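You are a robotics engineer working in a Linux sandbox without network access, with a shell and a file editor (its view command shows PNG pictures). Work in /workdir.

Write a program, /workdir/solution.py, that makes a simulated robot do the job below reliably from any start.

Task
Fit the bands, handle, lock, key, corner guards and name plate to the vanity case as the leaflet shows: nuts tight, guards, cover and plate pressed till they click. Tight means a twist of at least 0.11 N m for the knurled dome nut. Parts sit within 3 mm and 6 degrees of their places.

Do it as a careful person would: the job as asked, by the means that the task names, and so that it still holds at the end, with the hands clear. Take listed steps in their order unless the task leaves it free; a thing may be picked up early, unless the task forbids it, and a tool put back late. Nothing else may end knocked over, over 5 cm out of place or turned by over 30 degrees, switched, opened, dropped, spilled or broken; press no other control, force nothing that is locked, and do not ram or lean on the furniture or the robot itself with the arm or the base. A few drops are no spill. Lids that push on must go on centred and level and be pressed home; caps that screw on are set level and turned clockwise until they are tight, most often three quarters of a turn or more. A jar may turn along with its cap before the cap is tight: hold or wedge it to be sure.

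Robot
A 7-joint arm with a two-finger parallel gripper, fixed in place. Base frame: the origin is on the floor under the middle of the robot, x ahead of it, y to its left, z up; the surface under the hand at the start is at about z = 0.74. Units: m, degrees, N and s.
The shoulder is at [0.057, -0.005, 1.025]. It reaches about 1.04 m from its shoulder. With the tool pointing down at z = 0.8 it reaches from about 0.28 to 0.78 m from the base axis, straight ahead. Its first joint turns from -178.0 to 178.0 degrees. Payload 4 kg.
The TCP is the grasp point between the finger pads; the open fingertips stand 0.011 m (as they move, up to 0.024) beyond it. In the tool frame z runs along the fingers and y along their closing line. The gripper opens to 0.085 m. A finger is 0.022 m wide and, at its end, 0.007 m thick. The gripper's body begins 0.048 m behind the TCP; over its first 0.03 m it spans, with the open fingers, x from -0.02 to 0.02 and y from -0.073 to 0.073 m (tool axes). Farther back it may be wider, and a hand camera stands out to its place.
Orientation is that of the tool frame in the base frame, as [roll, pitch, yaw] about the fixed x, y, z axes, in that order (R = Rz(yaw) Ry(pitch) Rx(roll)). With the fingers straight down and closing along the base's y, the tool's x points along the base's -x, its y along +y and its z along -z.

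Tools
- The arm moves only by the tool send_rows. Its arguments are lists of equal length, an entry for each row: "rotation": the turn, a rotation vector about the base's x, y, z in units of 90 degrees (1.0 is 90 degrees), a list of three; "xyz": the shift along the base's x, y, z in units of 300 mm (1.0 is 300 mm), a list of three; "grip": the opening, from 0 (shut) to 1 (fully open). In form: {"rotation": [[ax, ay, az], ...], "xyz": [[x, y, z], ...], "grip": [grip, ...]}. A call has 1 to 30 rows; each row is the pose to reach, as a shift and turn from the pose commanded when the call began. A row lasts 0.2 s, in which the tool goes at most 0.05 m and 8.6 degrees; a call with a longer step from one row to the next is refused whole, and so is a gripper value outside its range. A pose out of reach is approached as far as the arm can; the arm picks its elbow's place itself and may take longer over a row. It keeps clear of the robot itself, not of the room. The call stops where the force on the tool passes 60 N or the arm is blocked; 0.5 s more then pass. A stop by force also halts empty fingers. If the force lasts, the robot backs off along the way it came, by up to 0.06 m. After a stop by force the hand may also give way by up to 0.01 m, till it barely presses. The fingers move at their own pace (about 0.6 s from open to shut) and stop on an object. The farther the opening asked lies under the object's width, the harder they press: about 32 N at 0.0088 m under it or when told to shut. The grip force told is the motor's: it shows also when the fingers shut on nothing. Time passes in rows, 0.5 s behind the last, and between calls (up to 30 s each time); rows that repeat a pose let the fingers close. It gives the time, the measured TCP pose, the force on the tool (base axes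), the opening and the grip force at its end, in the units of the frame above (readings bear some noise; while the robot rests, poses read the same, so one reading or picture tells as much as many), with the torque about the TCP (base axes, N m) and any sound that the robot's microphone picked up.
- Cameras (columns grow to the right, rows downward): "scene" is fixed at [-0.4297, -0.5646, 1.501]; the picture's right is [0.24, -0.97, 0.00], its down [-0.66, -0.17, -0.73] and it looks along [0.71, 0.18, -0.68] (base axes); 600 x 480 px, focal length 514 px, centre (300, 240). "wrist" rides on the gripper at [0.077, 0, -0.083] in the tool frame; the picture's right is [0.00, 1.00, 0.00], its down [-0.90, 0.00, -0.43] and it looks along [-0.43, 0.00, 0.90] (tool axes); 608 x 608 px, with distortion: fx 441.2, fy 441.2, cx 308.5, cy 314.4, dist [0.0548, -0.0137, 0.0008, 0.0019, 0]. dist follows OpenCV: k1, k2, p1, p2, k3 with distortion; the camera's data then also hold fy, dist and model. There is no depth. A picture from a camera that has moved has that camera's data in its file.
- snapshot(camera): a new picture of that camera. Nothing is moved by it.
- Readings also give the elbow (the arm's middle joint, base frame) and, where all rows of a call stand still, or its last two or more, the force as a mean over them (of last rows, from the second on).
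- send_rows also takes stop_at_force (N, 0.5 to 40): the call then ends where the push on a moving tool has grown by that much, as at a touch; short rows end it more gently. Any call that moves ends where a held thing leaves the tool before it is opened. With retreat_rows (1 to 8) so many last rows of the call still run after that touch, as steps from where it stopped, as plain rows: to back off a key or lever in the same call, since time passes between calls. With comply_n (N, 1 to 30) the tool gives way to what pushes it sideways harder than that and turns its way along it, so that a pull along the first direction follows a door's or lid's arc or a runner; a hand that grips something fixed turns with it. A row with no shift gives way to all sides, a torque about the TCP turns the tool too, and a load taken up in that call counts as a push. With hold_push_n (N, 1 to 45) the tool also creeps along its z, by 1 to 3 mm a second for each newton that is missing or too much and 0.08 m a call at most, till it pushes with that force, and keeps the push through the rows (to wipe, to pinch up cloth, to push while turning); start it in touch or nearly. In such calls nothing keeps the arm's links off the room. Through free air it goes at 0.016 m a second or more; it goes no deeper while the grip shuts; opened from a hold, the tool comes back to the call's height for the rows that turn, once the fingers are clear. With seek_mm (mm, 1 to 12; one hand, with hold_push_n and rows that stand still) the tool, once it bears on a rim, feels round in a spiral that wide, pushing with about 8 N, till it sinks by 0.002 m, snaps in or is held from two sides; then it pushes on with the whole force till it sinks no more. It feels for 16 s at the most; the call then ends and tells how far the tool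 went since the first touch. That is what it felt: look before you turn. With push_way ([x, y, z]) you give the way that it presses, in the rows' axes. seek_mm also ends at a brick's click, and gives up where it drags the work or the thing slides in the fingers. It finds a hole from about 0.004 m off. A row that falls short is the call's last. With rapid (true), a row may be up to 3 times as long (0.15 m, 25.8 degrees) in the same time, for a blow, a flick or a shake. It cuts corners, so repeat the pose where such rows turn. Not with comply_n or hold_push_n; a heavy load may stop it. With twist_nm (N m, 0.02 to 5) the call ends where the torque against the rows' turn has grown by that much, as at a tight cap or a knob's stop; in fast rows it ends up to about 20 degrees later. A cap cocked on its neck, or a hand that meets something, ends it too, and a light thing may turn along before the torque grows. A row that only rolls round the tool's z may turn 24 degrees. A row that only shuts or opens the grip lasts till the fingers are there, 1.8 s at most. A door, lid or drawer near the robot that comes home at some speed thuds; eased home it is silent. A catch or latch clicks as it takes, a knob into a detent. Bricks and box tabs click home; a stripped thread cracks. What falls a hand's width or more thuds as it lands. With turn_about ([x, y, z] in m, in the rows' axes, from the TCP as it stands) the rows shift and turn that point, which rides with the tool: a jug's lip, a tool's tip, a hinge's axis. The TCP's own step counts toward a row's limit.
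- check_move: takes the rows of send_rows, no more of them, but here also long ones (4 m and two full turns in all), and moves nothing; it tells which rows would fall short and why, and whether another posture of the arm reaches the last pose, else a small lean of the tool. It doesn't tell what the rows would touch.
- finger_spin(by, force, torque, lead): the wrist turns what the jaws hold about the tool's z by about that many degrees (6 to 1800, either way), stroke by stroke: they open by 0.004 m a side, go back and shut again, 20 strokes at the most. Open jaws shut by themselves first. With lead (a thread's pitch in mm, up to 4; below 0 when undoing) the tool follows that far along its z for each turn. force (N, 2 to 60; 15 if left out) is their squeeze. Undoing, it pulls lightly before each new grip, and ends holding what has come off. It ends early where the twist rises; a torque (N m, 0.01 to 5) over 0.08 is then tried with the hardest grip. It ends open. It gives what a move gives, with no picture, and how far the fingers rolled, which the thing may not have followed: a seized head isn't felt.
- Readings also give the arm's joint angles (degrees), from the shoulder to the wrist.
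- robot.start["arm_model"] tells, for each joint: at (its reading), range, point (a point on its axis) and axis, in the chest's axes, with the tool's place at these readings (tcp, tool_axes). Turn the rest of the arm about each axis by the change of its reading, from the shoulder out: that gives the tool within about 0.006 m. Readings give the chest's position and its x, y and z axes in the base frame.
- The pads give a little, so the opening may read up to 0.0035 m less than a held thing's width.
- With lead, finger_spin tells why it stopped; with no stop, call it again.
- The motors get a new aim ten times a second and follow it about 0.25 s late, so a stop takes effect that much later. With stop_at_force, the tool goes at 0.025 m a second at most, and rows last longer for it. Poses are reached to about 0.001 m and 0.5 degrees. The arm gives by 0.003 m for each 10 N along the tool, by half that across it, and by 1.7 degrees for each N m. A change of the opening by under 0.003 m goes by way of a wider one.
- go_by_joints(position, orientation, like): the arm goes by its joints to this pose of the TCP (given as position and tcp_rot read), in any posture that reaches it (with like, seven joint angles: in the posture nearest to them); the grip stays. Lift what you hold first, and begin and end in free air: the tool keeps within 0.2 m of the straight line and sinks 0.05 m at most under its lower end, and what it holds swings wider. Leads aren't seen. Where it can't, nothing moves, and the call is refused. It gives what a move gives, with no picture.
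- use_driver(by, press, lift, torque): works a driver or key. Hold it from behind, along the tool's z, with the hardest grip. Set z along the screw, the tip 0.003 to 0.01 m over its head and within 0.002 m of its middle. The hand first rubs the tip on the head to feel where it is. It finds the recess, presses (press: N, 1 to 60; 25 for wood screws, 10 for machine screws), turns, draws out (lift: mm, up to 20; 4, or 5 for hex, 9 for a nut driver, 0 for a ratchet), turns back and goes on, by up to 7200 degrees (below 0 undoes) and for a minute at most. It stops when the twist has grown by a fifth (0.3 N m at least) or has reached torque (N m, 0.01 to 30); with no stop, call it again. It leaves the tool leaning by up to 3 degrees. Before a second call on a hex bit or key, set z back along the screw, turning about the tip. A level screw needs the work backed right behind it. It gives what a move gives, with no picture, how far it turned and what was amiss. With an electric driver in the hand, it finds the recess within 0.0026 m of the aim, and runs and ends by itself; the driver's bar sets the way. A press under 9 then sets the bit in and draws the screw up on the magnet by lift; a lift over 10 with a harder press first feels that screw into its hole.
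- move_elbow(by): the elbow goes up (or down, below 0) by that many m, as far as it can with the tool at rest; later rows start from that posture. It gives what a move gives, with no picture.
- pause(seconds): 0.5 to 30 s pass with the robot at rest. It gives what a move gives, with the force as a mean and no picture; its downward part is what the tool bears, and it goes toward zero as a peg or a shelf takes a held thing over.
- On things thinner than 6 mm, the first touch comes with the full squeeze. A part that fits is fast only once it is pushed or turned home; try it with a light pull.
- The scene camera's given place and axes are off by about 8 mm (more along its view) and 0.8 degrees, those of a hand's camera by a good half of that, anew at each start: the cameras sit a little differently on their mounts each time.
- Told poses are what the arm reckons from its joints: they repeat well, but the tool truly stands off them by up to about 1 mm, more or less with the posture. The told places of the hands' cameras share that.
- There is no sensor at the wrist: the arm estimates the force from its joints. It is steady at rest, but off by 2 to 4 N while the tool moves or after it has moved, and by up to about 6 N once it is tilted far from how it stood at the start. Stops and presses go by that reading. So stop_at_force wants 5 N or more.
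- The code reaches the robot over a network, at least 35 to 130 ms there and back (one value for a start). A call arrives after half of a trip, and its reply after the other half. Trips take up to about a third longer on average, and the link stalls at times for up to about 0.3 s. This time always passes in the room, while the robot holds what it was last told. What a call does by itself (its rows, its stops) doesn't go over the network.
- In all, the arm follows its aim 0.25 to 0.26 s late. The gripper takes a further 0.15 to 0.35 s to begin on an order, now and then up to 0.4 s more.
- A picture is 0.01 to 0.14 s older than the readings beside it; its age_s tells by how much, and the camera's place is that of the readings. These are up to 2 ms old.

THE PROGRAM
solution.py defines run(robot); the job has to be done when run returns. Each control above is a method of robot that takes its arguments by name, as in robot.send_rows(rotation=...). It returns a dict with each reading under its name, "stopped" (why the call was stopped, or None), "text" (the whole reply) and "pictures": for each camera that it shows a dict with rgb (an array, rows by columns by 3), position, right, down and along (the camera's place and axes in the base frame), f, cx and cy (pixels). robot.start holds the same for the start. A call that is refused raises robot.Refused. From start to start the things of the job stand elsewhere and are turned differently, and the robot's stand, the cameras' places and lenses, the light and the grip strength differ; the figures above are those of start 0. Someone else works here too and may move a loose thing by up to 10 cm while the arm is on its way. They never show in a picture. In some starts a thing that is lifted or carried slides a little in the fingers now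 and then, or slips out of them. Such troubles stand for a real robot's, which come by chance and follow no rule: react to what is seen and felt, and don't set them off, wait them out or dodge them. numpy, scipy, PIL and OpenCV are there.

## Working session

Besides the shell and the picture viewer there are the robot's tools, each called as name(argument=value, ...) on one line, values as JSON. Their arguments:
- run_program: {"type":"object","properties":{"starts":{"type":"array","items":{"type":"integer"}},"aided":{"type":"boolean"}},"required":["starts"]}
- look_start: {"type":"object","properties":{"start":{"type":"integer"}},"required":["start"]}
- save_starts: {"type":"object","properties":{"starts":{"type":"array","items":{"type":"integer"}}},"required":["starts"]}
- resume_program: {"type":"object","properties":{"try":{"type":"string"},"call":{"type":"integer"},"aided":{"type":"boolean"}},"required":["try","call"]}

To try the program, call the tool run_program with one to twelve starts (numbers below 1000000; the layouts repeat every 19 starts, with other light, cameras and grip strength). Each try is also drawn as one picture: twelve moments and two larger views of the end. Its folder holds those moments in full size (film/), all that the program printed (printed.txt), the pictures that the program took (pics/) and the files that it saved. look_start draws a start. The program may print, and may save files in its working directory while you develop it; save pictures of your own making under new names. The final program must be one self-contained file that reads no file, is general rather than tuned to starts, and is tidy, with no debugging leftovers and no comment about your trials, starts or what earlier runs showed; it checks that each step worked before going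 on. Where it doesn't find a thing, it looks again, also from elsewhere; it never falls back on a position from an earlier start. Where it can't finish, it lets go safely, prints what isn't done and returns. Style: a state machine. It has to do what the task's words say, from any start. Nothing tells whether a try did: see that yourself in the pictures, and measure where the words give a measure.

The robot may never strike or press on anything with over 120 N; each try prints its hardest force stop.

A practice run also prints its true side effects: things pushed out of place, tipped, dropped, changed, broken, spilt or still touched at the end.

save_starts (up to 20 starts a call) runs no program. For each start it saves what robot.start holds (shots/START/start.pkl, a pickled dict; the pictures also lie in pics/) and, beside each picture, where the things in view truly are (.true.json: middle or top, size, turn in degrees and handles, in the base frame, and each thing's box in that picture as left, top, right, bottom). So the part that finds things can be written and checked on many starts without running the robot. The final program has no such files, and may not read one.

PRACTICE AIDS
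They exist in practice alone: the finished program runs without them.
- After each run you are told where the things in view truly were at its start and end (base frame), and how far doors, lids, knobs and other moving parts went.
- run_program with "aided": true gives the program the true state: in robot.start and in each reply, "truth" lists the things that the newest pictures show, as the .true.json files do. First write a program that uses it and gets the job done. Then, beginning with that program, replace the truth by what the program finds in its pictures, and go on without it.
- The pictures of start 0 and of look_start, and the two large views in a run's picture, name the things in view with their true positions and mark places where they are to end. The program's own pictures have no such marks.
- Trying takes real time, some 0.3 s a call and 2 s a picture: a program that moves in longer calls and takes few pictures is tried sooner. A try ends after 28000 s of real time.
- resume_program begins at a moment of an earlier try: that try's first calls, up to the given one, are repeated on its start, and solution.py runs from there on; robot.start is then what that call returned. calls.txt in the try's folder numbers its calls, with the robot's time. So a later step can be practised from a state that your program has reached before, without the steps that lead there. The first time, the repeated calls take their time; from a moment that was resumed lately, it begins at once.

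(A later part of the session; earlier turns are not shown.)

View /workdir/pics/m0.png

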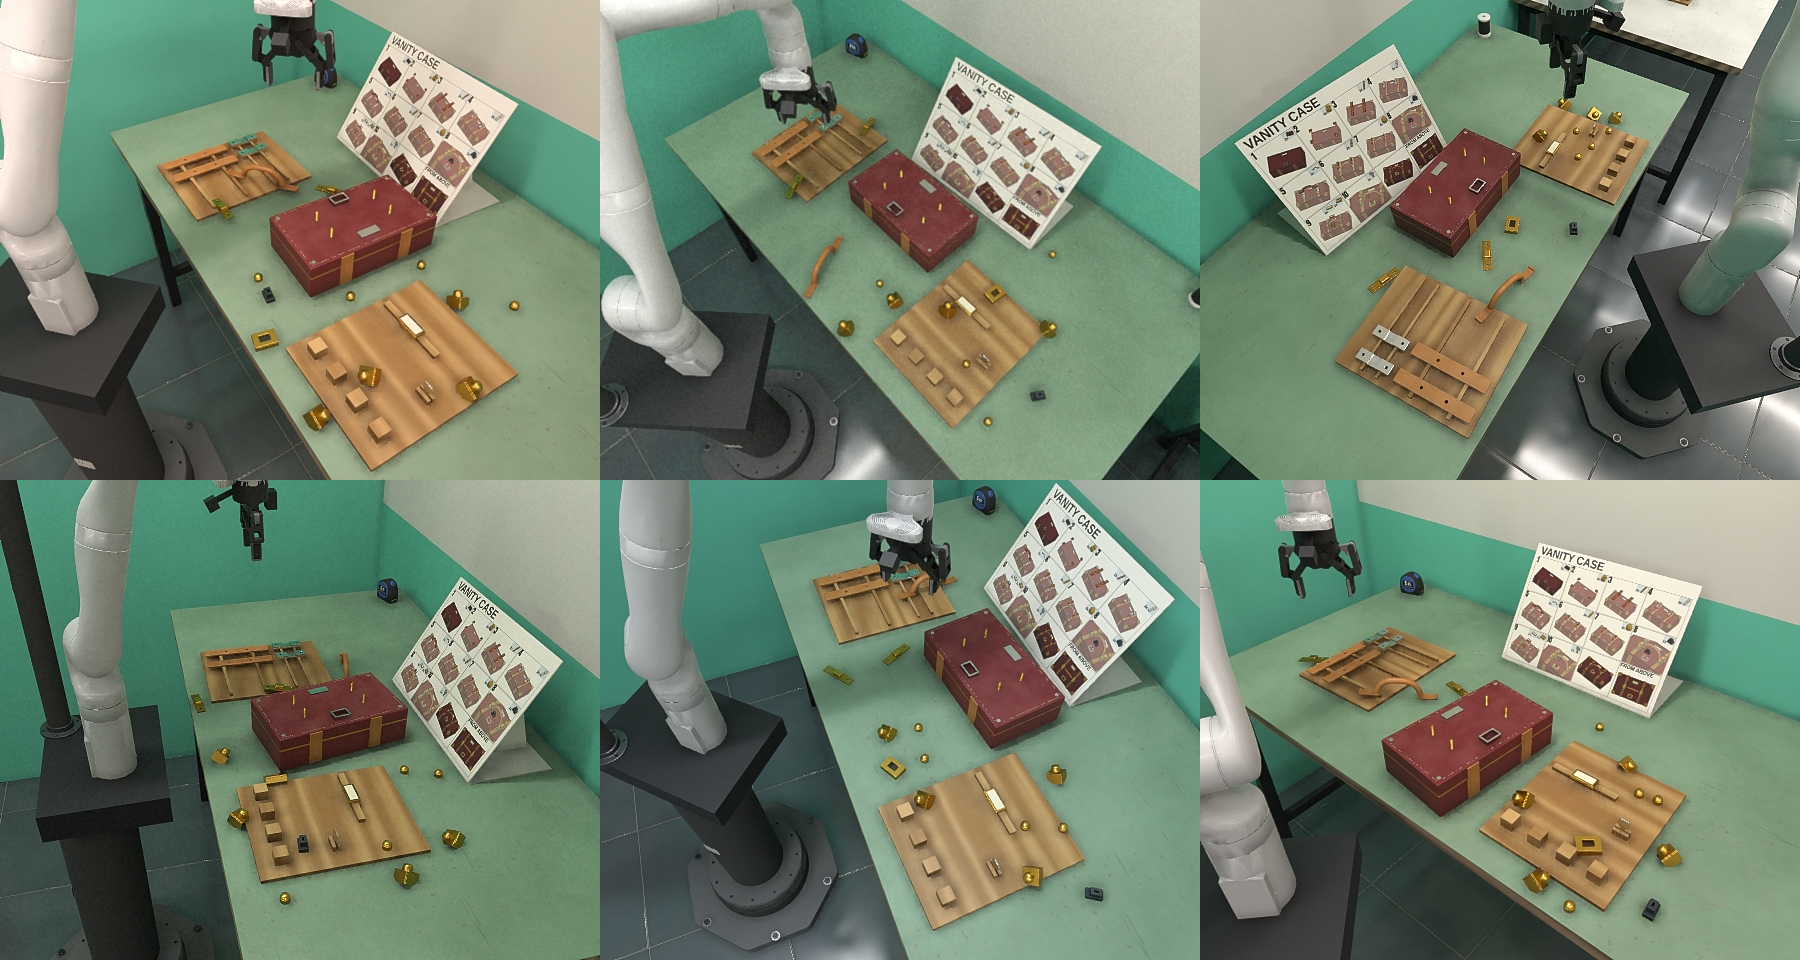

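View /workdir/pics/m6.png

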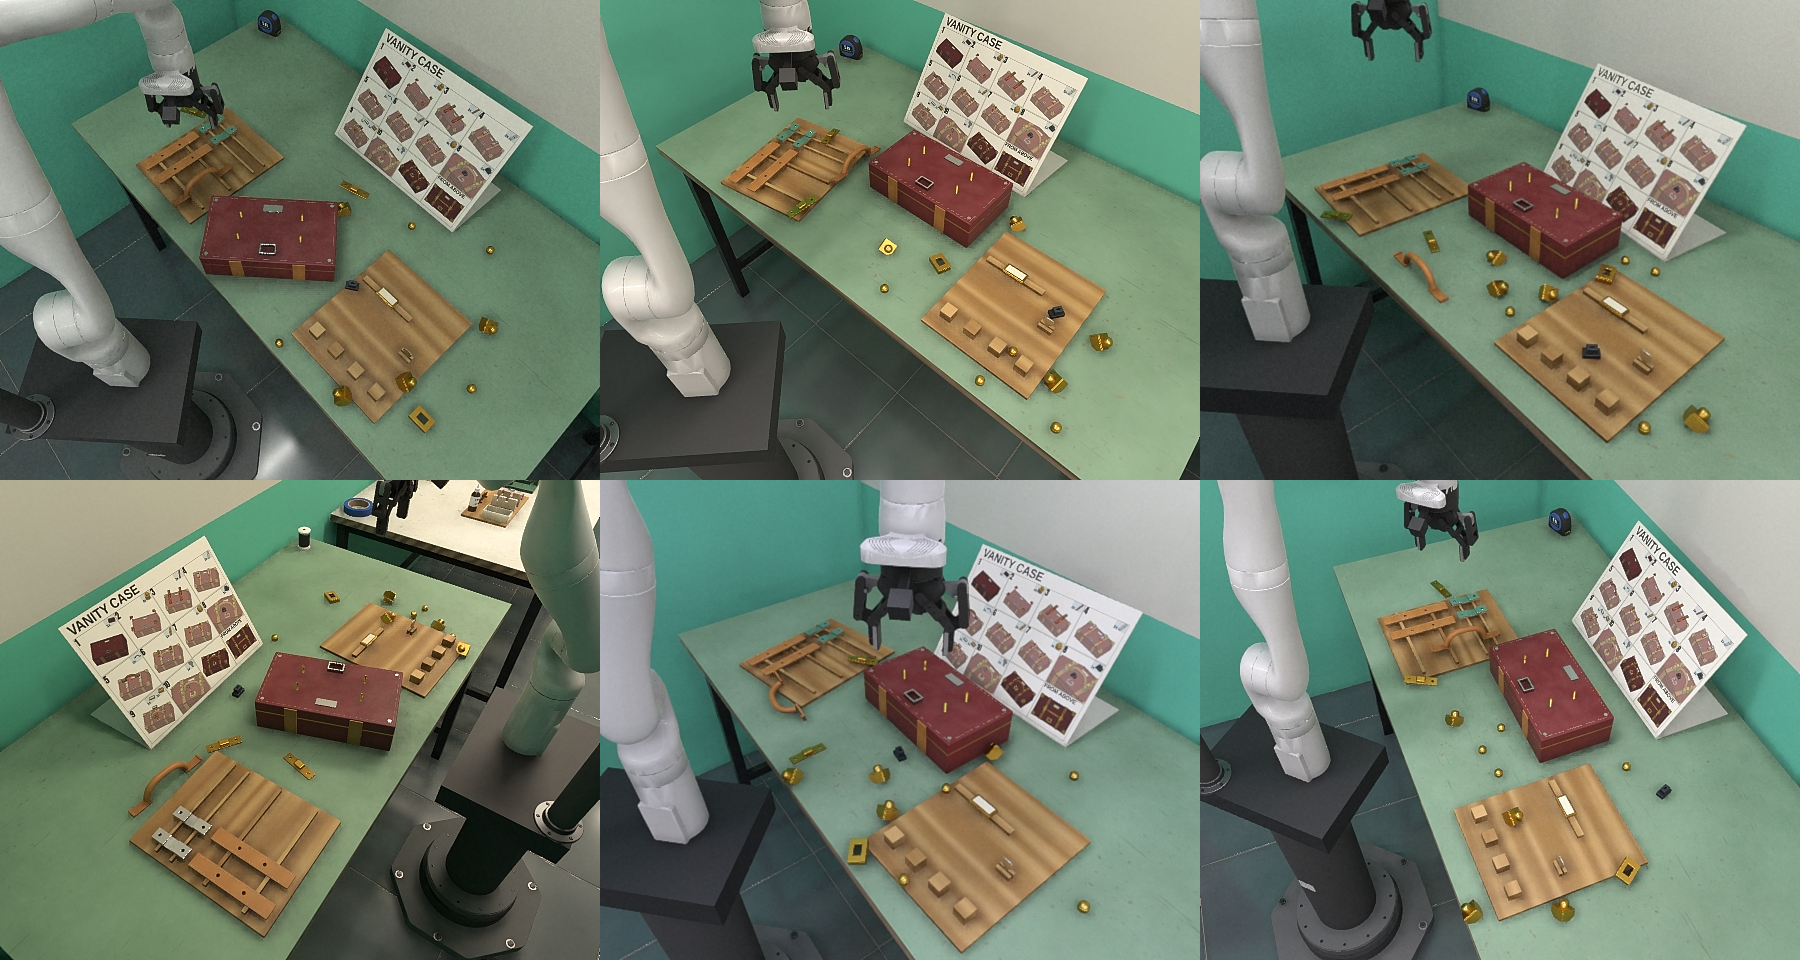

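View /workdir/pics/m12.png

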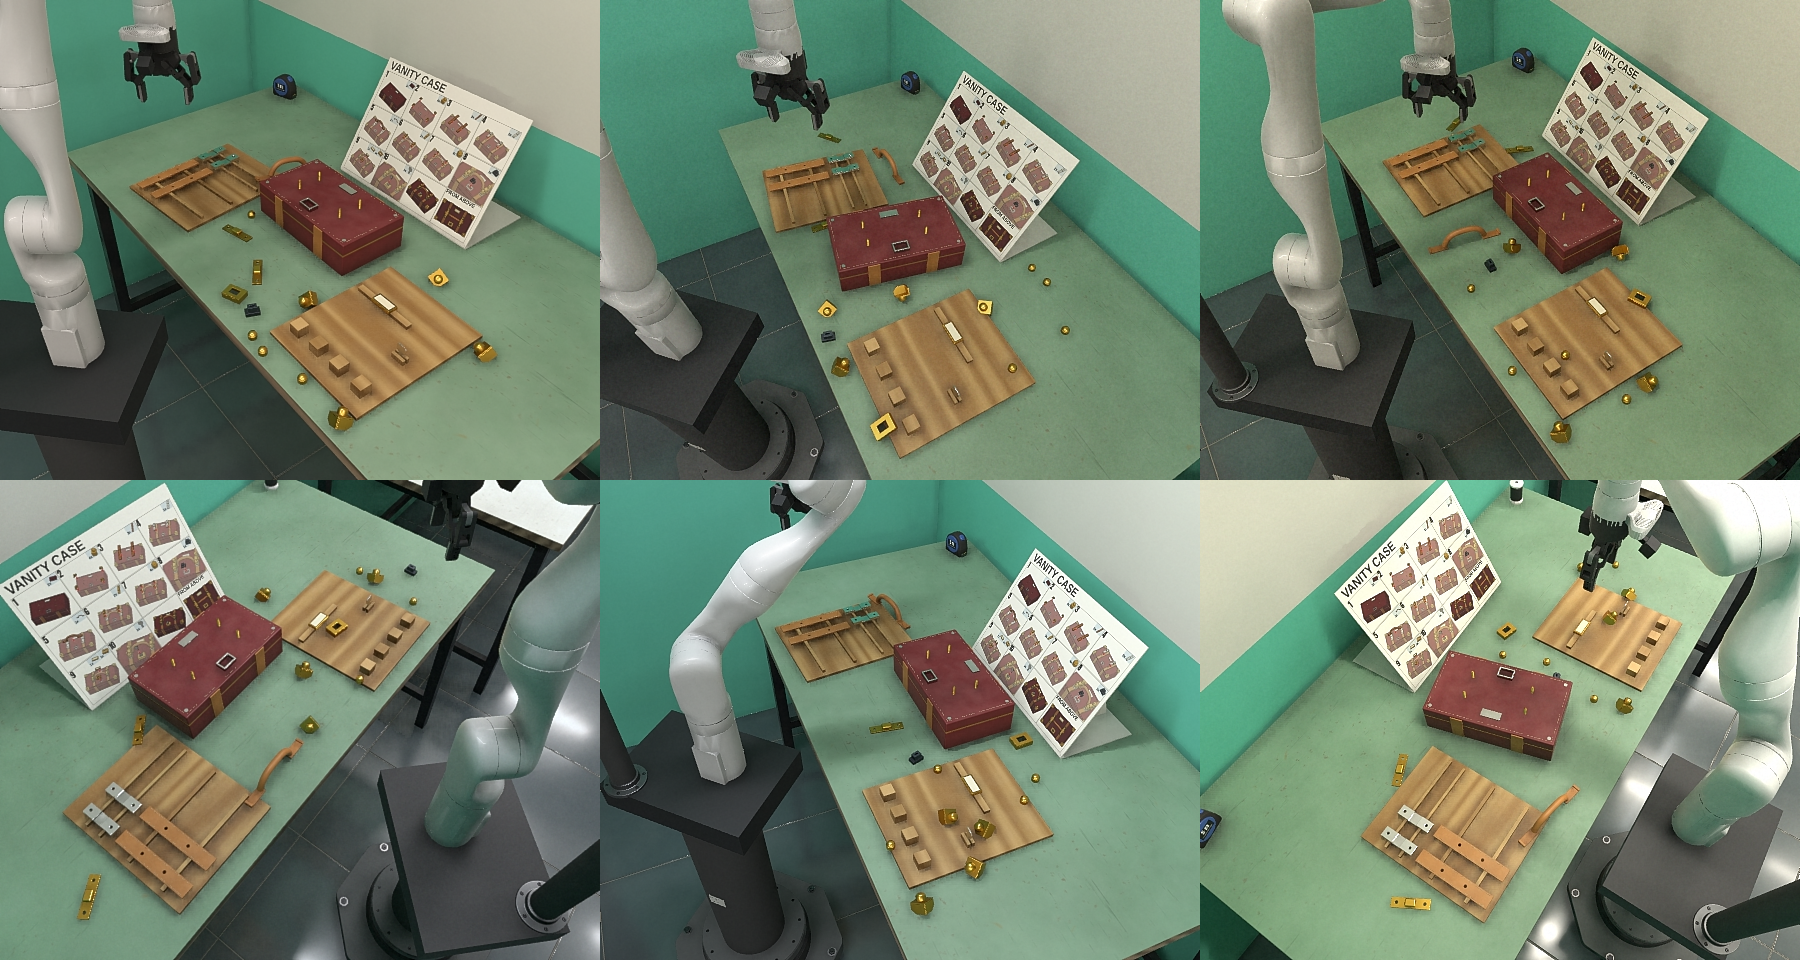

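```bash
cd /workdir; python3 -c "
import pickle, numpy as np
from scipy.spatial.transform import Rotation as R
np.set_printoptions(precision=4,suppress=True,linewidth=200)
for i in range(19):
    s=pickle.load(open(f'shots/{i}/start.pkl','rb'))
    w=s['pictures']['wrist']; sc=s['pictures']['scene']
    Rt=R.from_euler('xyz',s['tcp_rot'],degrees=True).as_matrix()
    print(i,s['position'],s['tcp_rot'],s['joint angles'],s['chest position'],s['chest axes'][0])
    print('    ',Rt.T@(w['position']-s['position']),Rt.T@w['along'],Rt.T@w['right'],w['f'],w['cx'],w['cy'],w['dist'],w['rgb'].shape,'|',sc['position'],sc['f'],sc['rgb'].shape)
"
```

```text
0 [0.4199, -0.3459, 1.0773] [-179.8, 0.1, -179.9] [-32.2, 26.3, 20.3, 67.5, -8.8, 87.5, -129.0] [0.0002, 0.0001, 1.0249] [1.0, 0.0004, 0.0]
     [ 0.0761 -0.0009 -0.0834] [-0.4287  0.0005  0.9035] [-0.      1.     -0.0006] 441.2 308.5 314.4 [ 0.0548 -0.0137  0.0008  0.0019  0.    ] (608, 608, 3) | [-0.4297 -0.5646  1.501 ] 514.1 (480, 600, 3)
1 [0.5001, -0.2125, 1.0331] [180.0, 0.0, 180.0] [-2.6, 28.0, 38.6, 77.0, -17.3, 80.8, -139.4] [-0.0, 0.0, 1.0248] [1.0, 0.0004, 0.0]
     [ 0.0764  0.0012 -0.083 ] [-0.4303 -0.0001  0.9027] [-0.0006  1.     -0.0001] 441.2 308.5 314.4 [ 0.0548 -0.0137  0.0008  0.0019  0.    ] (608, 608, 3) | [-0.2388 -0.4556  1.7589] 459.7 (480, 600, 3)
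2 [0.3088, -0.3408, 1.0973] [-180.0, 0.0, -179.9] [-37.7, 15.1, 22.4, 80.2, -5.7, 85.8, -120.1] [0.0001, 0.0, 1.0249] [1.0, 0.0004, 0.0]
     [ 0.0759 -0.0008 -0.083 ] [-0.4295  0.0013  0.903 ] [-0.0001  1.     -0.0014] 441.2 308.5 314.4 [ 0.0548 -0.0137  0.0008  0.0019  0.    ] (608, 608, 3) | [0.5826 0.341  1.6454] 453.8 (480, 600, 3)
3 [0.4054, 0.2159, 1.1063] [180.0, 0.0, -180.0] [14.9, 14.4, -22.8, 80.0, 5.5, 86.8, 142.7] [-0.0, -0.0, 1.0248] [1.0, 0.0, 0.0]
     [ 0.0778  0.0001 -0.083 ] [-0.4292 -0.      0.9032] [0.0006 1.     0.0003] 441.2 308.5 314.4 [ 0.0548 -0.0137  0.0008  0.0019  0.    ] (608, 608, 3) | [ 0.1612 -1.1443  1.5987] 659.4 (480, 600, 3)
4 [0.3625, -0.3461, 1.0414] [-179.9, 0.1, 180.0] [-48.6, 21.1, 0.7, 81.0, -0.2, 77.7, -130.7] [0.0001, 0.0001, 1.0248] [1.0, 0.0004, 0.0]
     [ 0.0765  0.0007 -0.0831] [-0.4288  0.001   0.9034] [-0.0009  1.     -0.0015] 441.2 308.5 314.4 [ 0.0548 -0.0137  0.0008  0.0019  0.    ] (608, 608, 3) | [-0.3404 -0.6419  1.6824] 525.8 (480, 600, 3)
5 [0.5378, -0.0783, 1.0261] [180.0, 0.0, -179.9] [16.0, 28.1, 41.6, 79.1, -18.5, 79.6, -154.5] [0.0001, 0.0, 1.0248] [1.0, 0.0004, 0.0]
     [ 0.0769  0.0014 -0.0828] [-0.43   -0.0004  0.9028] [-0.0006  1.      0.    ] 441.2 308.5 314.4 [ 0.0548 -0.0137  0.0008  0.0019  0.    ] (608, 608, 3) | [-0.4534 -0.3117  1.454 ] 524.7 (480, 600, 3)
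6 [0.4848, -0.1231, 1.0293] [-179.9, -0.2, -179.8] [16.5, 23.5, 48.5, 87.1, -17.6, 77.6, -146.3] [0.0, 0.0, 1.025] [1.0, 0.0004, 0.0]
     [ 0.0778 -0.0001 -0.083 ] [-0.4301 -0.0008  0.9028] [0.0011 1.     0.0015] 441.2 308.5 314.4 [ 0.0548 -0.0137  0.0008  0.0019  0.    ] (608, 608, 3) | [-0.1939 -0.3914  1.7539] 481.3 (480, 600, 3)
7 [0.4095, -0.2095, 1.0833] [180.0, 0.1, 180.0] [-0.3, 14.7, 41.1, 85.6, -9.7, 83.2, -138.5] [-0.0001, -0.0, 1.0246] [1.0, 0.0004, 0.0]
     [ 0.0768  0.0013 -0.0832] [-0.4303 -0.0012  0.9027] [0.0003 1.     0.0013] 441.2 308.5 314.4 [ 0.0548 -0.0137  0.0008  0.0019  0.    ] (608, 608, 3) | [-0.3637 -0.3365  1.6247] 499.0 (480, 600, 3)
8 [0.433, -0.1518, 1.1012] [-180.0, -0.1, -179.9] [-1.0, 12.6, 27.8, 83.1, -5.8, 85.8, -151.4] [-0.0001, 0.0001, 1.0248] [1.0, 0.0004, 0.0]
     [ 0.0762 -0.0005 -0.083 ] [-0.4302 -0.0006  0.9028] [0.0005 1.     0.0009] 441.2 308.5 314.4 [ 0.0548 -0.0137  0.0008  0.0019  0.    ] (608, 608, 3) | [-0.5967 -0.4392  1.4251] 546.8 (480, 600, 3)
9 [0.4591, -0.0318, 1.1136] [-179.9, 0.1, -179.8] [-136.6, -36.5, -83.7, 79.2, -37.2, 102.3, -134.6] [0.0001, 0.0001, 1.0247] [1.0, 0.0, 0.0]
     [ 0.0772  0.0004 -0.083 ] [-0.4299  0.0001  0.9029] [-0.0011  1.     -0.0005] 441.2 308.5 314.4 [ 0.0548 -0.0137  0.0008  0.0019  0.    ] (608, 608, 3) | [0.105  0.8138 1.551 ] 464.2 (480, 600, 3)
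10 [0.1234, -0.4097, 1.1238] [-179.9, 0.0, -179.8] [-65.2, 13.8, 22.0, 76.9, -5.2, 90.1, -93.2] [0.0001, -0.0001, 1.0247] [1.0, 0.0004, 0.0]
     [ 0.0759  0.0001 -0.0831] [-0.4305  0.0017  0.9026] [ 0.      1.     -0.0017] 441.2 308.5 314.4 [ 0.0548 -0.0137  0.0008  0.0019  0.    ] (608, 608, 3) | [-0.4537 -0.4952  1.4954] 522.7 (480, 600, 3)
11 [0.4053, -0.1793, 1.1118] [180.0, 0.0, -180.0] [1.0, 11.0, 36.1, 83.8, -6.5, 87.3, -145.1] [-0.0001, -0.0002, 1.0248] [1.0, 0.0004, 0.0]
     [ 0.0779 -0.0004 -0.0831] [-0.4299  0.0004  0.9029] [-0.0019  1.     -0.0014] 441.2 308.5 314.4 [ 0.0548 -0.0137  0.0008  0.0019  0.    ] (608, 608, 3) | [-0.5241 -0.6973  1.8793] 636.9 (480, 600, 3)
12 [0.4516, -0.0872, 1.0631] [180.0, 0.0, -180.0] [7.2, 13.1, 25.5, 89.4, -5.7, 78.8, -161.1] [0.0001, -0.0002, 1.0248] [1.0, 0.0004, 0.0]
     [ 0.0781 -0.0004 -0.083 ] [-0.4296 -0.0001  0.903 ] [0.0013 1.     0.0007] 441.2 308.5 314.4 [ 0.0548 -0.0137  0.0008  0.0019  0.    ] (608, 608, 3) | [-0.7102 -0.5259  1.6399] 659.4 (480, 600, 3)
13 [0.4295, -0.162, 1.0833] [-180.0, 0.0, 180.0] [-1.5, 13.1, 29.0, 85.9, -6.4, 82.6, -149.3] [0.0001, 0.0002, 1.0248] [1.0, 0.0004, 0.0]
     [ 0.0762 -0.0011 -0.083 ] [-0.4294 -0.001   0.9031] [-0.0005  1.      0.0008] 441.2 308.5 314.4 [ 0.0548 -0.0137  0.0008  0.0019  0.    ] (608, 608, 3) | [-0.2135 -0.5713  1.5956] 423.8 (480, 600, 3)
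14 [0.443, -0.1396, 1.0875] [180.0, 0.1, -179.9] [0.8, 13.4, 27.5, 84.6, -6.2, 83.5, -153.1] [0.0001, 0.0001, 1.0248] [1.0, 0.0004, 0.0]
     [ 0.0772 -0.0011 -0.0833] [-0.4306 -0.0001  0.9026] [0.0019 1.     0.001 ] 441.2 308.5 314.4 [ 0.0548 -0.0137  0.0008  0.0019  0.    ] (608, 608, 3) | [-0.5595 -0.4923  1.8447] 621.6 (480, 600, 3)
15 [0.0427, -0.3736, 1.1024] [180.0, 0.1, 180.0] [-92.1, 8.4, 0.9, 87.0, -0.2, 84.7, -86.9] [-0.0001, -0.0, 1.0248] [1.0, 0.0004, 0.0]
     [ 0.0781  0.0001 -0.0828] [-0.4296  0.0003  0.9031] [-0.0007  1.     -0.0008] 441.2 308.5 314.4 [ 0.0548 -0.0137  0.0008  0.0019  0.    ] (608, 608, 3) | [0.3869 0.3617 1.7181] 546.1 (480, 600, 3)
16 [0.4598, -0.0242, 1.1039] [-180.0, 0.1, 179.9] [124.2, -41.2, 79.1, 84.0, 41.4, 101.6, 141.4] [-0.0, 0.0, 1.0248] [1.0, 0.0004, 0.0]
     [ 0.076  -0.0006 -0.083 ] [-0.4311 -0.0001  0.9024] [0.0003 1.     0.0004] 441.2 308.5 314.4 [ 0.0548 -0.0137  0.0008  0.0019  0.    ] (608, 608, 3) | [-0.6546 -0.7007  1.7816] 637.8 (480, 600, 3)
17 [0.4623, -0.2415, 1.0441] [-179.9, 0.1, -180.0] [-6.3, 24.8, 38.9, 79.7, -15.5, 80.8, -135.0] [-0.0001, 0.0002, 1.0248] [1.0, 0.0, 0.0]
     [ 0.078  -0.0006 -0.0833] [-0.4296 -0.0005  0.903 ] [0.0002 1.     0.0008] 441.2 308.5 314.4 [ 0.0548 -0.0137  0.0008  0.0019  0.    ] (608, 608, 3) | [0.2201 0.4841 1.7603] 496.1 (480, 600, 3)
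18 [0.2777, -0.3669, 1.082] [-180.0, 0.0, 180.0] [-56.8, 15.7, 3.7, 81.3, -1.0, 83.0, -119.5] [-0.0, -0.0, 1.0247] [1.0, 0.0, 0.0]
     [ 0.0775  0.0014 -0.083 ] [-0.4323  0.0008  0.9018] [ 0.      1.     -0.0008] 441.2 308.5 314.4 [ 0.0548 -0.0137  0.0008  0.0019  0.    ] (608, 608, 3) | [-0.4269 -0.5537  1.5084] 443.9 (480, 600, 3)
```

```bash
cd /workdir; python3 -c "
import pickle, numpy as np
np.set_printoptions(precision=4,suppress=True,linewidth=200)
s=pickle.load(open('shots/6/start.pkl','rb'))
c=s['pictures']['scene']
def ray(u,v): return c['along']+c['right']*(u-c['cx'])/c['f']+c['down']*(v-c['cy'])/c['f']
def hit(u,v,z):
    r=ray(u,v); return c['position']+r*(z-c['position'][2])/r[2]
a=hit(336,133,.74);b=hit(447,230,.74);print(a,b,np.linalg.norm(a-b), hit(501,190,.74))
for z in (0.95,1.0,1.03,1.05,1.1): 
    p=hit(385,29,z);q=hit(533,126,z);print(z,p,q,np.linalg.norm(p-q))
print(s['arm_model'])
"; python3 -c "
import json
for s in [6]:
  for cam in ('scene','wrist'):
    t=json.load(open(f'/workdir/shots/{s}/pics/000_{cam}.true.json'))['things']
    for o in t: print('  ',o['name'],o['centre'],o['size'],o['yaw'],o['tilt'],o['foot_top_z'], {k:v for k,v in o.items() if k not in ('name','centre','size','yaw','tilt','foot_top_z')})
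"
```

```text
[ 0.7261 -0.4435  0.74  ] [ 0.4273 -0.7199  0.74  ] 0.4070020740520768 [ 0.5551 -0.8704  0.74  ]
0.95 [ 0.8919 -0.5525  0.95  ] [ 0.5787 -0.8688  0.95  ] 0.4451599406249313
1.0 [ 0.8244 -0.5425  1.    ] [ 0.5306 -0.8391  1.    ] 0.41747242099407345
1.03 [ 0.7839 -0.5364  1.03  ] [ 0.5018 -0.8213  1.03  ] 0.40085990921555875
1.05 [ 0.7569 -0.5324  1.05  ] [ 0.4826 -0.8094  1.05  ] 0.38978490136321564
1.1 [ 0.6893 -0.5224  1.1   ] [ 0.4345 -0.7797  1.1   ] 0.3620973817323579
{'at': [16.48, 23.46, 48.54, 87.1, -17.59, 77.58, -146.26], 'range': [[-175.0, 175.0], [-126.0, 126.0], [-175.0, 175.0], [2.0, 145.0], [-175.0, 175.0], [-117.0, 117.0], [-175.0, 175.0]], 'point': [[0.06, 0.0, -0.1284], [0.0615, -0.0052, 0.0], [0.1436, 0.0125, 0.193], [0.227, 0.0415, 0.3841], [0.3995, -0.0657, 0.337], [0.4857, -0.1228, 0.314], [0.4852, -0.123, 0.1466]], 'axis': [[0.0, 0.0, 1.0], [-0.2836, 0.9589, 0.0], [-0.3818, -0.1129, -0.9173], [0.4715, 0.8299, -0.2984], [-0.8133, 0.54, 0.2168], [0.5525, 0.8335, -0.0036], [0.0034, 0.002, 1.0]], 'slides': [False, False, False, False, False, False, False], 'tcp': [0.4848, -0.1233, 0.0045], 'tool_axes': [[-1.0, -0.0036, 0.0034], [-0.0036, 1.0, -0.002], [-0.0034, -0.002, -1.0]]}
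   red vanity case [0.36, -0.283, 0.794] [0.3, 0.17, 0.108] -91.0 0 [0.74, 0.847] {'box': [199, 195, 338, 282]}
   tan leather band [0.631, 0.012, 0.76] [0.028, 0.17, 0.004] -135.0 0 [0.758, 0.762] {'box': [142, 131, 200, 171]}
   tan leather band [0.589, -0.03, 0.76] [0.028, 0.17, 0.004] -135.0 0 [0.758, 0.762] {'box': [154, 144, 213, 185]}
   tan leather handle [0.524, -0.092, 0.782] [0.18, 0.018, 0.051] -45.0 0 [0.756, 0.807] {'box': [172, 163, 233, 206]}
   brass handle bridge [0.537, -0.48, 0.746] [0.02, 0.078, 0.012] 150.0 0 [0.74, 0.752] {'box': [340, 180, 370, 200]}
   brass handle bridge [0.791, -0.018, 0.746] [0.02, 0.078, 0.012] 161.0 0 [0.74, 0.752] {'box': [180, 107, 207, 118]}
   steel lock barrel [0.26, -0.474, 0.759] [0.03, 0.018, 0.021] -99.0 0 [0.749, 0.77] {'box': [345, 280, 360, 291]}
   small case key [0.105, -0.586, 0.767] [0.022, 0.002, 0.036] -135.0 2 [0.749, 0.785] {'box': [403, 348, 412, 357]}
   steel handle saddle [0.689, -0.123, 0.762] [0.022, 0.078, 0.008] -135.0 0 [0.758, 0.766] {'box': [210, 125, 238, 146]}
   steel handle saddle [0.728, -0.084, 0.762] [0.022, 0.078, 0.008] -135.0 0 [0.758, 0.766] {'box': [198, 115, 225, 134]}
   brass corner guard [0.475, -0.45, 0.749] [0.031, 0.031, 0.034] 176.0 42 [0.722, 0.776] {'box': [338, 201, 351, 217]}
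   brass corner guard [0.05, -0.588, 0.758] [0.031, 0.031, 0.034] 29.0 42 [0.731, 0.785] {'box': [395, 371, 417, 393]}
   knurled dome nut [0.433, -0.62, 0.748] [0.018, 0.018, 0.016] -32.0 0 [0.74, 0.755] {'box': [408, 222, 416, 230]}
   knurled dome nut [0.122, -0.317, 0.748] [0.018, 0.018, 0.016] -44.0 0 [0.74, 0.755] {'box': [275, 338, 284, 348]}
   knurled dome nut [0.046, -0.719, 0.748] [0.018, 0.018, 0.016] -128.0 0 [0.74, 0.755] {'box': [466, 384, 477, 394]}
   knurled dome nut [0.373, -0.801, 0.748] [0.018, 0.018, 0.016] 101.0 0 [0.74, 0.755] {'box': [486, 246, 495, 254]}
   red vanity case [0.36, -0.283, 0.794] [0.3, 0.17, 0.108] -91.0 0 [0.74, 0.847] {'box': [-9, -4, 289, 175]}
   tan leather band [0.631, 0.012, 0.76] [0.028, 0.17, 0.004] -135.0 0 [0.758, 0.762] {'box': [373, 296, 540, 427]}
   tan leather band [0.589, -0.03, 0.76] [0.028, 0.17, 0.004] -135.0 0 [0.758, 0.762] {'box': [330, 249, 499, 391]}
   tan leather handle [0.524, -0.092, 0.782] [0.18, 0.018, 0.051] -45.0 0 [0.756, 0.807] {'box': [262, 167, 435, 332]}
   brass handle bridge [0.537, -0.48, 0.746] [0.02, 0.078, 0.012] 150.0 0 [0.74, 0.752] {}
   brass handle bridge [0.791, -0.018, 0.746] [0.02, 0.078, 0.012] 161.0 0 [0.74, 0.752] {'box': [366, 461, 438, 493]}
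   steel lock barrel [0.26, -0.474, 0.759] [0.03, 0.018, 0.021] -99.0 0 [0.749, 0.77] {}
   small case key [0.105, -0.586, 0.767] [0.022, 0.002, 0.036] -135.0 2 [0.749, 0.785] {}
   steel handle saddle [0.689, -0.123, 0.762] [0.022, 0.078, 0.008] -135.0 0 [0.758, 0.766] {'box': [273, 384, 344, 446]}
   steel handle saddle [0.728, -0.084, 0.762] [0.022, 0.078, 0.008] -135.0 0 [0.758, 0.766] {'box': [311, 416, 381, 475]}
   brass corner guard [0.475, -0.45, 0.749] [0.031, 0.031, 0.034] 176.0 42 [0.722, 0.776] {}
   brass corner guard [0.05, -0.588, 0.758] [0.031, 0.031, 0.034] 29.0 42 [0.731, 0.785] {}
   knurled dome nut [0.433, -0.62, 0.748] [0.018, 0.018, 0.016] -32.0 0 [0.74, 0.755] {}
   knurled dome nut [0.122, -0.317, 0.748] [0.018, 0.018, 0.016] -44.0 0 [0.74, 0.755] {}
   knurled dome nut [0.046, -0.719, 0.748] [0.018, 0.018, 0.016] -128.0 0 [0.74, 0.755] {}
   knurled dome nut [0.373, -0.801, 0.748] [0.018, 0.018, 0.016] 101.0 0 [0.74, 0.755] {}
```

look_start(start=6)

```text
time: 0.0
position: [0.4848, -0.1231, 1.0293]
tcp_rot: [-179.9, -0.2, -179.8]
wrist_force: [0.0, 0.0, 0.0]
wrist_torque: [0.0, 0.0, 0.0]
gripper_width: 0.0852
grip_force: 0.1
joint angles: [16.5, 23.5, 48.5, 87.1, -17.6, 77.6, -146.3]
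elbow: [0.2271, 0.042, 1.409]
chest position: [0.0, 0.0, 1.025]
chest axes: [[1.0, 0.0004, 0.0], [-0.0004, 1.0, 0.0], [0.0, 0.0, 1.0]]
pictures: runs/002_start6/pics/000_scene.png, runs/002_start6/pics/000_wrist.png
```

View /workdir/runs/002_start6/pics/000_scene.png

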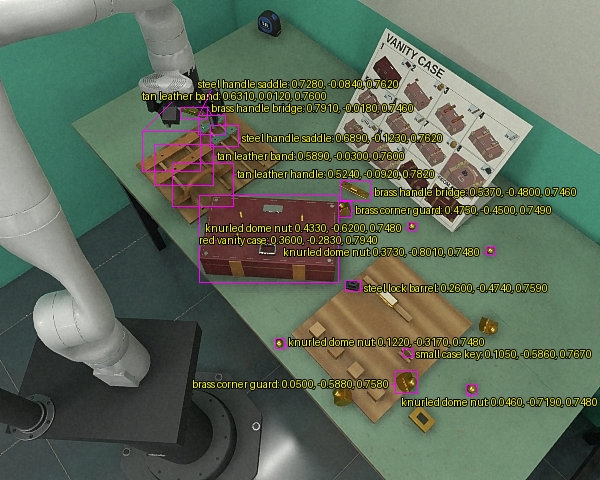

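```bash
mkdir -p /workdir/dev; cd /workdir; cat > dev/base0.py <<'EOF'
import numpy as np, cv2, pickle
from scipy.spatial.transform import Rotation as Rot, Slerp
np.set_printoptions(precision=4,suppress=True,linewidth=200)
def unit(v):
    v=np.asarray(v,float); return v/np.linalg.norm(v)
def down(yaw):
    "tool x points along heading yaw"
    a=np.radians(yaw); x=np.array([np.cos(a),np.sin(a),0]); z=np.array([0,0,-1.]); return np.c_[x,np.cross(z,x),z]
CAM_P=np.array([0.077,0,-0.083]); CAM_R=np.c_[[0,1,0],[-0.903,0,-0.43],[-0.43,0,0.903]]
class Arm:
    def __init__(s,robot):
        s.r=robot; s.last=robot.start
        s.p=np.array(s.last['position']); s.R=Rot.from_euler('xyz',s.last['tcp_rot'],degrees=True).as_matrix(); s.g=1.0
    def meas(s):
        return np.array(s.last['position']),Rot.from_euler('xyz',s.last['tcp_rot'],degrees=True).as_matrix()
    def move(s,p=None,R=None,g=None,step=0.04,ang=8,hold=0,**kw):
        p=s.p if p is None else np.asarray(p,float); R=s.R if R is None else R
        g=s.g if g is None else g
        while True:
            d=p-s.p; rv=Rot.from_matrix(R@s.R.T).as_rotvec(degrees=True)
            n=int(max(1,np.ceil(np.linalg.norm(d)/step),np.ceil(np.linalg.norm(rv)/ang)))
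            m=min(n,30-hold)
            f=[(i+1)/n for i in range(m)]; f+= [f[-1]]*hold
            s.last=s.r.send_rows(rotation=[list(rv*k/90) for k in f],xyz=[list(d*k/0.3) for k in f],grip=[g]*len(f),**kw)
            s.p=s.p+d*f[-1]; s.R=Rot.from_rotvec(rv*f[-1],degrees=True).as_matrix()@s.R; s.g=g
            if s.last['stopped']:
                print('STOP',s.last['stopped']); s.p,s.R=s.meas(); break
            if m==n: break
        return s.last
    def cam_to(s,target,along,dist,xhint):
        "put camera at dist from target looking along; picture up ~ xhint"
        along=unit(along); up=unit(np.asarray(xhint,float)-along*np.dot(xhint,along))
        Rc=np.c_[np.cross(-up,along),-up,along]
        R=Rot.from_matrix(Rc@CAM_R.T).as_matrix()
        return np.asarray(target)-along*dist-R@CAM_P,R
EOF
cat dev/base0.py > solution.py; cat >> solution.py <<'EOF'
def run(robot):
    a=Arm(robot)
    A=np.array([0.7261,-0.4435,0.74]);B=np.array([0.4273,-0.7199,0.74]);C=np.array([0.80,-0.54,1.02])
    u=B-A; v=C-A; v-=u*np.dot(u,v)/np.dot(u,u); n=unit(np.cross(u,v))
    print(n)
    r=a.move([0.35,-0.3,1.12],down(-47+ -0.0))
    print(r['text']); print(r.keys(), r['pictures'].keys())
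    r=robot.snapshot(camera='wrist'); print(r['text']); print(r.keys())
    p,R=a.cam_to(A+u*.5+v*.4,-n,0.36,[0,0,1]); r=a.move(p,R); print(p,r['position'],r['joint angles']); robot.snapshot(camera='wrist')
    for j,fv in enumerate((0.72,0.43,0.15)):
        for fu in ((0.13,0.38,0.62,0.87) if j%2==0 else (0.87,0.62,0.38,0.13)):
            nn=n if j<2 else unit(n+[0,0,0.35])
            p,R=a.cam_to(A+u*fu+v*fv-unit(v)*0.03,-nn,0.16 if j<2 else 0.19,[0,0,1]); r=a.move(p,R); print(p,r['position'],r['joint angles']); robot.snapshot(camera='wrist')
    a.move(a.p+n*0.1+[0,0,0.1])
EOF
```

```text
(no output)
```

run_program(starts=[6], aided=true)

```text
start 6: the program ran to its end; ended at 29 s after 29 calls; force stops 1, the hardest at 60 N; side effects: none; picture: runs/003_start6/film.png
truly, at the start (base frame, m): red vanity case middle [0.36, -0.283, 0.794], turned -91.0 degrees; tan leather band middle [0.631, 0.012, 0.76], turned -135.0 degrees; tan leather band middle [0.589, -0.03, 0.76], turned -135.0 degrees; tan leather handle middle [0.524, -0.092, 0.782], turned -45.0 degrees; brass handle bridge middle [0.537, -0.48, 0.746], turned 150.0 degrees; brass handle bridge middle [0.791, -0.018, 0.746], turned 161.0 degrees; steel lock barrel middle [0.26, -0.474, 0.759], turned -99.0 degrees; small case key middle [0.105, -0.586, 0.767], turned -135.0 degrees; steel handle saddle middle [0.689, -0.123, 0.762], turned -135.0 degrees; steel handle saddle middle [0.728, -0.084, 0.762], turned -135.0 degrees; brass corner guard middle [0.475, -0.45, 0.749], turned 176.0 degrees; brass corner guard middle [0.05, -0.588, 0.758], turned 29.0 degrees; knurled dome nut middle [0.433, -0.62, 0.748], turned -32.0 degrees; knurled dome nut middle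 [0.122, -0.317, 0.748], turned -44.0 degrees; knurled dome nut middle [0.046, -0.719, 0.748], turned -128.0 degrees; knurled dome nut middle [0.373, -0.801, 0.748], turned 101.0 degrees
truly, at the end (base frame, m): red vanity case middle [0.373, -0.268, 0.794], turned -90.0 degrees; tan leather band middle [0.631, 0.012, 0.76], turned -135.0 degrees; tan leather band middle [0.589, -0.03, 0.76], turned -135.0 degrees; tan leather handle middle [0.524, -0.092, 0.782], turned -45.0 degrees; brass handle bridge middle [0.791, -0.018, 0.746], turned 161.0 degrees; steel lock barrel middle [0.26, -0.474, 0.759], turned -99.0 degrees; small case key middle [0.105, -0.586, 0.767], turned -135.0 degrees; steel handle saddle middle [0.689, -0.123, 0.762], turned -135.0 degrees; steel handle saddle middle [0.728, -0.084, 0.762], turned -135.0 degrees; brass corner guard middle [0.05, -0.588, 0.758], turned 29.0 degrees; knurled dome nut middle [0.433, -0.62, 0.748], turned -32.0 degrees; knurled dome nut middle [0.122, -0.317, 0.748], turned -44.0 degrees; knurled dome nut middle [0.046, -0.719, 0.748], turned -128.0 degrees; knurled dome nut middle [0.373, -0.801, 0.748], turned 101.0 degrees; name plate middle [0.234, -0.551, 0.761], turned -135.0 degrees; brass corner guard middle [0.017, -0.451, 0.752], turned 179.0 degrees
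, 0.0], [0.0, 0.0, 1.0]]
dict_keys(['stopped', 'text', 'time', 'position', 'tcp_rot', 'wrist_force', 'wrist_torque', 'gripper_width', 'grip_force', 'joint angles', 'elbow', "joints allow a turn about the tool's z of", 'chest position', 'chest axes', 'truth', 'pictures']) dict_keys([])
taken
dict_keys(['stopped', 'text', 'taken', 'truth', 'pictures'])
[ 0.4434 -0.4376  0.9209] [0.4431, -0.4373, 0.9205] [-63.2, 66.8, -15.2, 135.0, 10.9, -110.4, 17.5]
[ 0.6968 -0.4898  0.9036] [0.6967, -0.4913, 0.9034] [-46.7, 71.3, -24.2, 90.7, -7.4, -75.9, 25.1]
[ 0.6221 -0.5589  0.9036] [0.6218, -0.5589, 0.9032] [-56.8, 69.6, -20.7, 94.7, 3.0, -74.3, 18.5]
[ 0.5504 -0.6252  0.9036] [0.5506, -0.6251, 0.9034] [-65.6, 68.9, -16.7, 94.1, 13.0, -71.3, 11.2]
[ 0.4757 -0.6943  0.9036] [0.4762, -0.6938, 0.9039] [-74.9, 69.3, -14.1, 89.2, 24.7, -66.7, 3.1]
STOP stopped in row 3: the arm was blocked (hand on something outside); the commanded pose is now the measured one
[ 0.4519 -0.6686  0.8224] [0.4642, -0.6815, 0.8771] [-75.3, 73.2, -13.0, 90.1, 25.8, -73.3, 4.6]
STOP stopped in row 2: the arm was blocked (hand on something outside); the commanded pose is now the measured one
[ 0.5266 -0.5995  0.8224] [0.464, -0.6801, 0.8812] [-75.0, 73.0, -13.0, 90.6, 24.9, -74.2, 5.5]
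STOP stopped in row 2: the arm was blocked; the commanded pose is now the measured one
[ 0.5983 -0.5331  0.8224] [0.4645, -0.6767, 0.8821] [-74.5, 72.9, -13.0, 91.4, 23.8, -75.2, 6.6]
STOP stopped in row 2: the arm was blocked (hand on something outside); the commanded pose is now the measured one
[ 0.673  -0.464   0.8224] [0.4684, -0.6721, 0.8859] [-73.5, 73.0, -13.2, 92.0, 22.0, -76.8, 8.4]
STOP stopped in row 2: the arm was blocked; the commanded pose is now the measured one
[ 0.6338 -0.4217  0.7799] [0.4754, -0.6583, 0.8797] [-72.5, 72.5, -13.3, 94.1, 20.9, -76.9, 9.6]
STOP stopped in row 3: the arm was blocked (forearm on something outside); the commanded pose is now the measured one
[ 0.5591 -0.4908  0.7799] [0.4934, -0.6223, 0.8627] [-69.6, 71.5, -14.3, 99.2, 16.6, -77.2, 12.3]
STOP stopped in row 3: the force on the tool passed its limit at 60 N (the readings are from after the stop); the commanded pose is now the measured one
[ 0.4874 -0.5571  0.7799] [0.4913, -0.6025, 0.8393] [-69.0, 71.2, -14.2, 102.5, 15.6, -76.0, 12.7]
STOP stopped in row 2: the arm was blocked; the commanded pose is now the measured one
[ 0.4127 -0.6262  0.7799] [0.4845, -0.6053, 0.8346] [-69.8, 71.1, -13.7, 102.6, 16.4, -75.0, 11.9]
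```

```bash
cd /workdir/runs/003_start6; ls . pics film; head -20 printed.txt; head -8 calls.txt
```

```text
.:
calls.txt
film
film.png
pics
printed.txt
solution.py

film:
00_0s.png
01_0s.png
02_9s.png
03_9s.png
04_15s.png
05_15s.png
06_21s.png
07_21s.png
08_26s.png
09_26s.png
10_29s.png
11_29s.png

pics:
000_scene.json
000_scene.png
000_wrist.json
000_wrist.png
002_wrist.json
002_wrist.png
005_wrist.json
005_wrist.png
007_wrist.json
007_wrist.png
009_wrist.json
009_wrist.png
012_wrist.json
012_wrist.png
014_wrist.json
014_wrist.png
016_wrist.json
016_wrist.png
018_wrist.json
018_wrist.png
021_wrist.json
021_wrist.png
023_wrist.json
023_wrist.png
025_wrist.json
025_wrist.png
027_wrist.json
027_wrist.png
029_wrist.json
029_wrist.png
032_wrist.json
032_wrist.png
[-0.6233  0.6738  0.3967]
time: 4.0
position: [0.3503, -0.3, 1.12]
tcp_rot: [-179.8, 0.0, -46.8]
wrist_force: [0.1, 1.1, -1.0]
wrist_torque: [-0.1, -0.02, -0.03]
gripper_width: 0.0852
grip_force: 0.1
joint angles: [-24.5, 14.8, 30.1, 77.2, -7.6, 89.9, 6.9]
elbow: [0.1579, -0.051, 1.431]
joints allow a turn about the tool's z of: [220.0, -180.0]
chest position: [0.0, 0.0, 1.025]
chest axes: [[1.0, 0.0, 0.0], [0.0, 1.0, 0.0], [0.0, 0.0, 1.0]]
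dict_keys(['stopped', 'text', 'time', 'position', 'tcp_rot', 'wrist_force', 'wrist_torque', 'gripper_width', 'grip_force', 'joint angles', 'elbow', "joints allow a turn about the tool's z of", 'chest position', 'chest axes', 'truth', 'pictures']) dict_keys([])
taken
dict_keys(['stopped', 'text', 'taken', 'truth', 'pictures'])
[ 0.4434 -0.4376  0.9209] [0.4431, -0.4373, 0.9205] [-63.2, 66.8, -15.2, 135.0, 10.9, -110.4, 17.5]
[ 0.6968 -0.4898  0.9036] [0.6967, -0.4913, 0.9034] [-46.7, 71.3, -24.2, 90.7, -7.4, -75.9, 25.1]
[ 0.6221 -0.5589  0.9036] [0.6218, -0.5589, 0.9032] [-56.8, 69.6, -20.7, 94.7, 3.0, -74.3, 18.5]
[ 0.5504 -0.6252  0.9036] [0.5506, -0.6251, 0.9034] [-65.6, 68.9, -16.7, 94.1, 13.0, -71.3, 11.2]
1 4.0 s send_rows
2 4.0 s snapshot
3 9.4 s send_rows
4 9.4 s snapshot
5 12.2 s send_rows
6 12.3 s snapshot
7 13.4 s send_rows
8 13.5 s snapshot
```

```bash
cd /workdir; cat > dev/mont.py <<'EOF'
import sys
from PIL import Image
def mont(files,out,cols=3,scale=1.0,crop=None):
    ims=[Image.open(f).convert('RGB') for f in files]
    if crop: ims=[i.crop(crop) for i in ims]
    ims=[i.resize((int(i.width*scale),int(i.height*scale)),Image.LANCZOS) for i in ims]
    w=max(i.width for i in ims);h=max(i.height for i in ims)
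    rows=(len(ims)+cols-1)//cols
    W=Image.new('RGB',(w*min(cols,len(ims)),h*rows))
    for k,i in enumerate(ims): W.paste(i,((k%cols)*w,(k//cols)*h))
    W.save(out)
if __name__=='__main__':
    out,cols,scale=sys.argv[1],int(sys.argv[2]),float(sys.argv[3]); fs=sys.argv[4:]; crop=None
    if ',' in fs[0]: crop=tuple(map(int,fs[0].split(','))); fs=fs[1:]
    mont(fs,out,cols,scale,crop)
EOF
cd runs/003_start6/pics; python3 /workdir/dev/mont.py /workdir/pics/a.png 1 2.2 0,0,608,520 005_wrist.png;  python3 /workdir/dev/mont.py /workdir/pics/b.png 2 1.3 007_wrist.png 009_wrist.png 012_wrist.png 014_wrist.png
```

```text
(no output)
```

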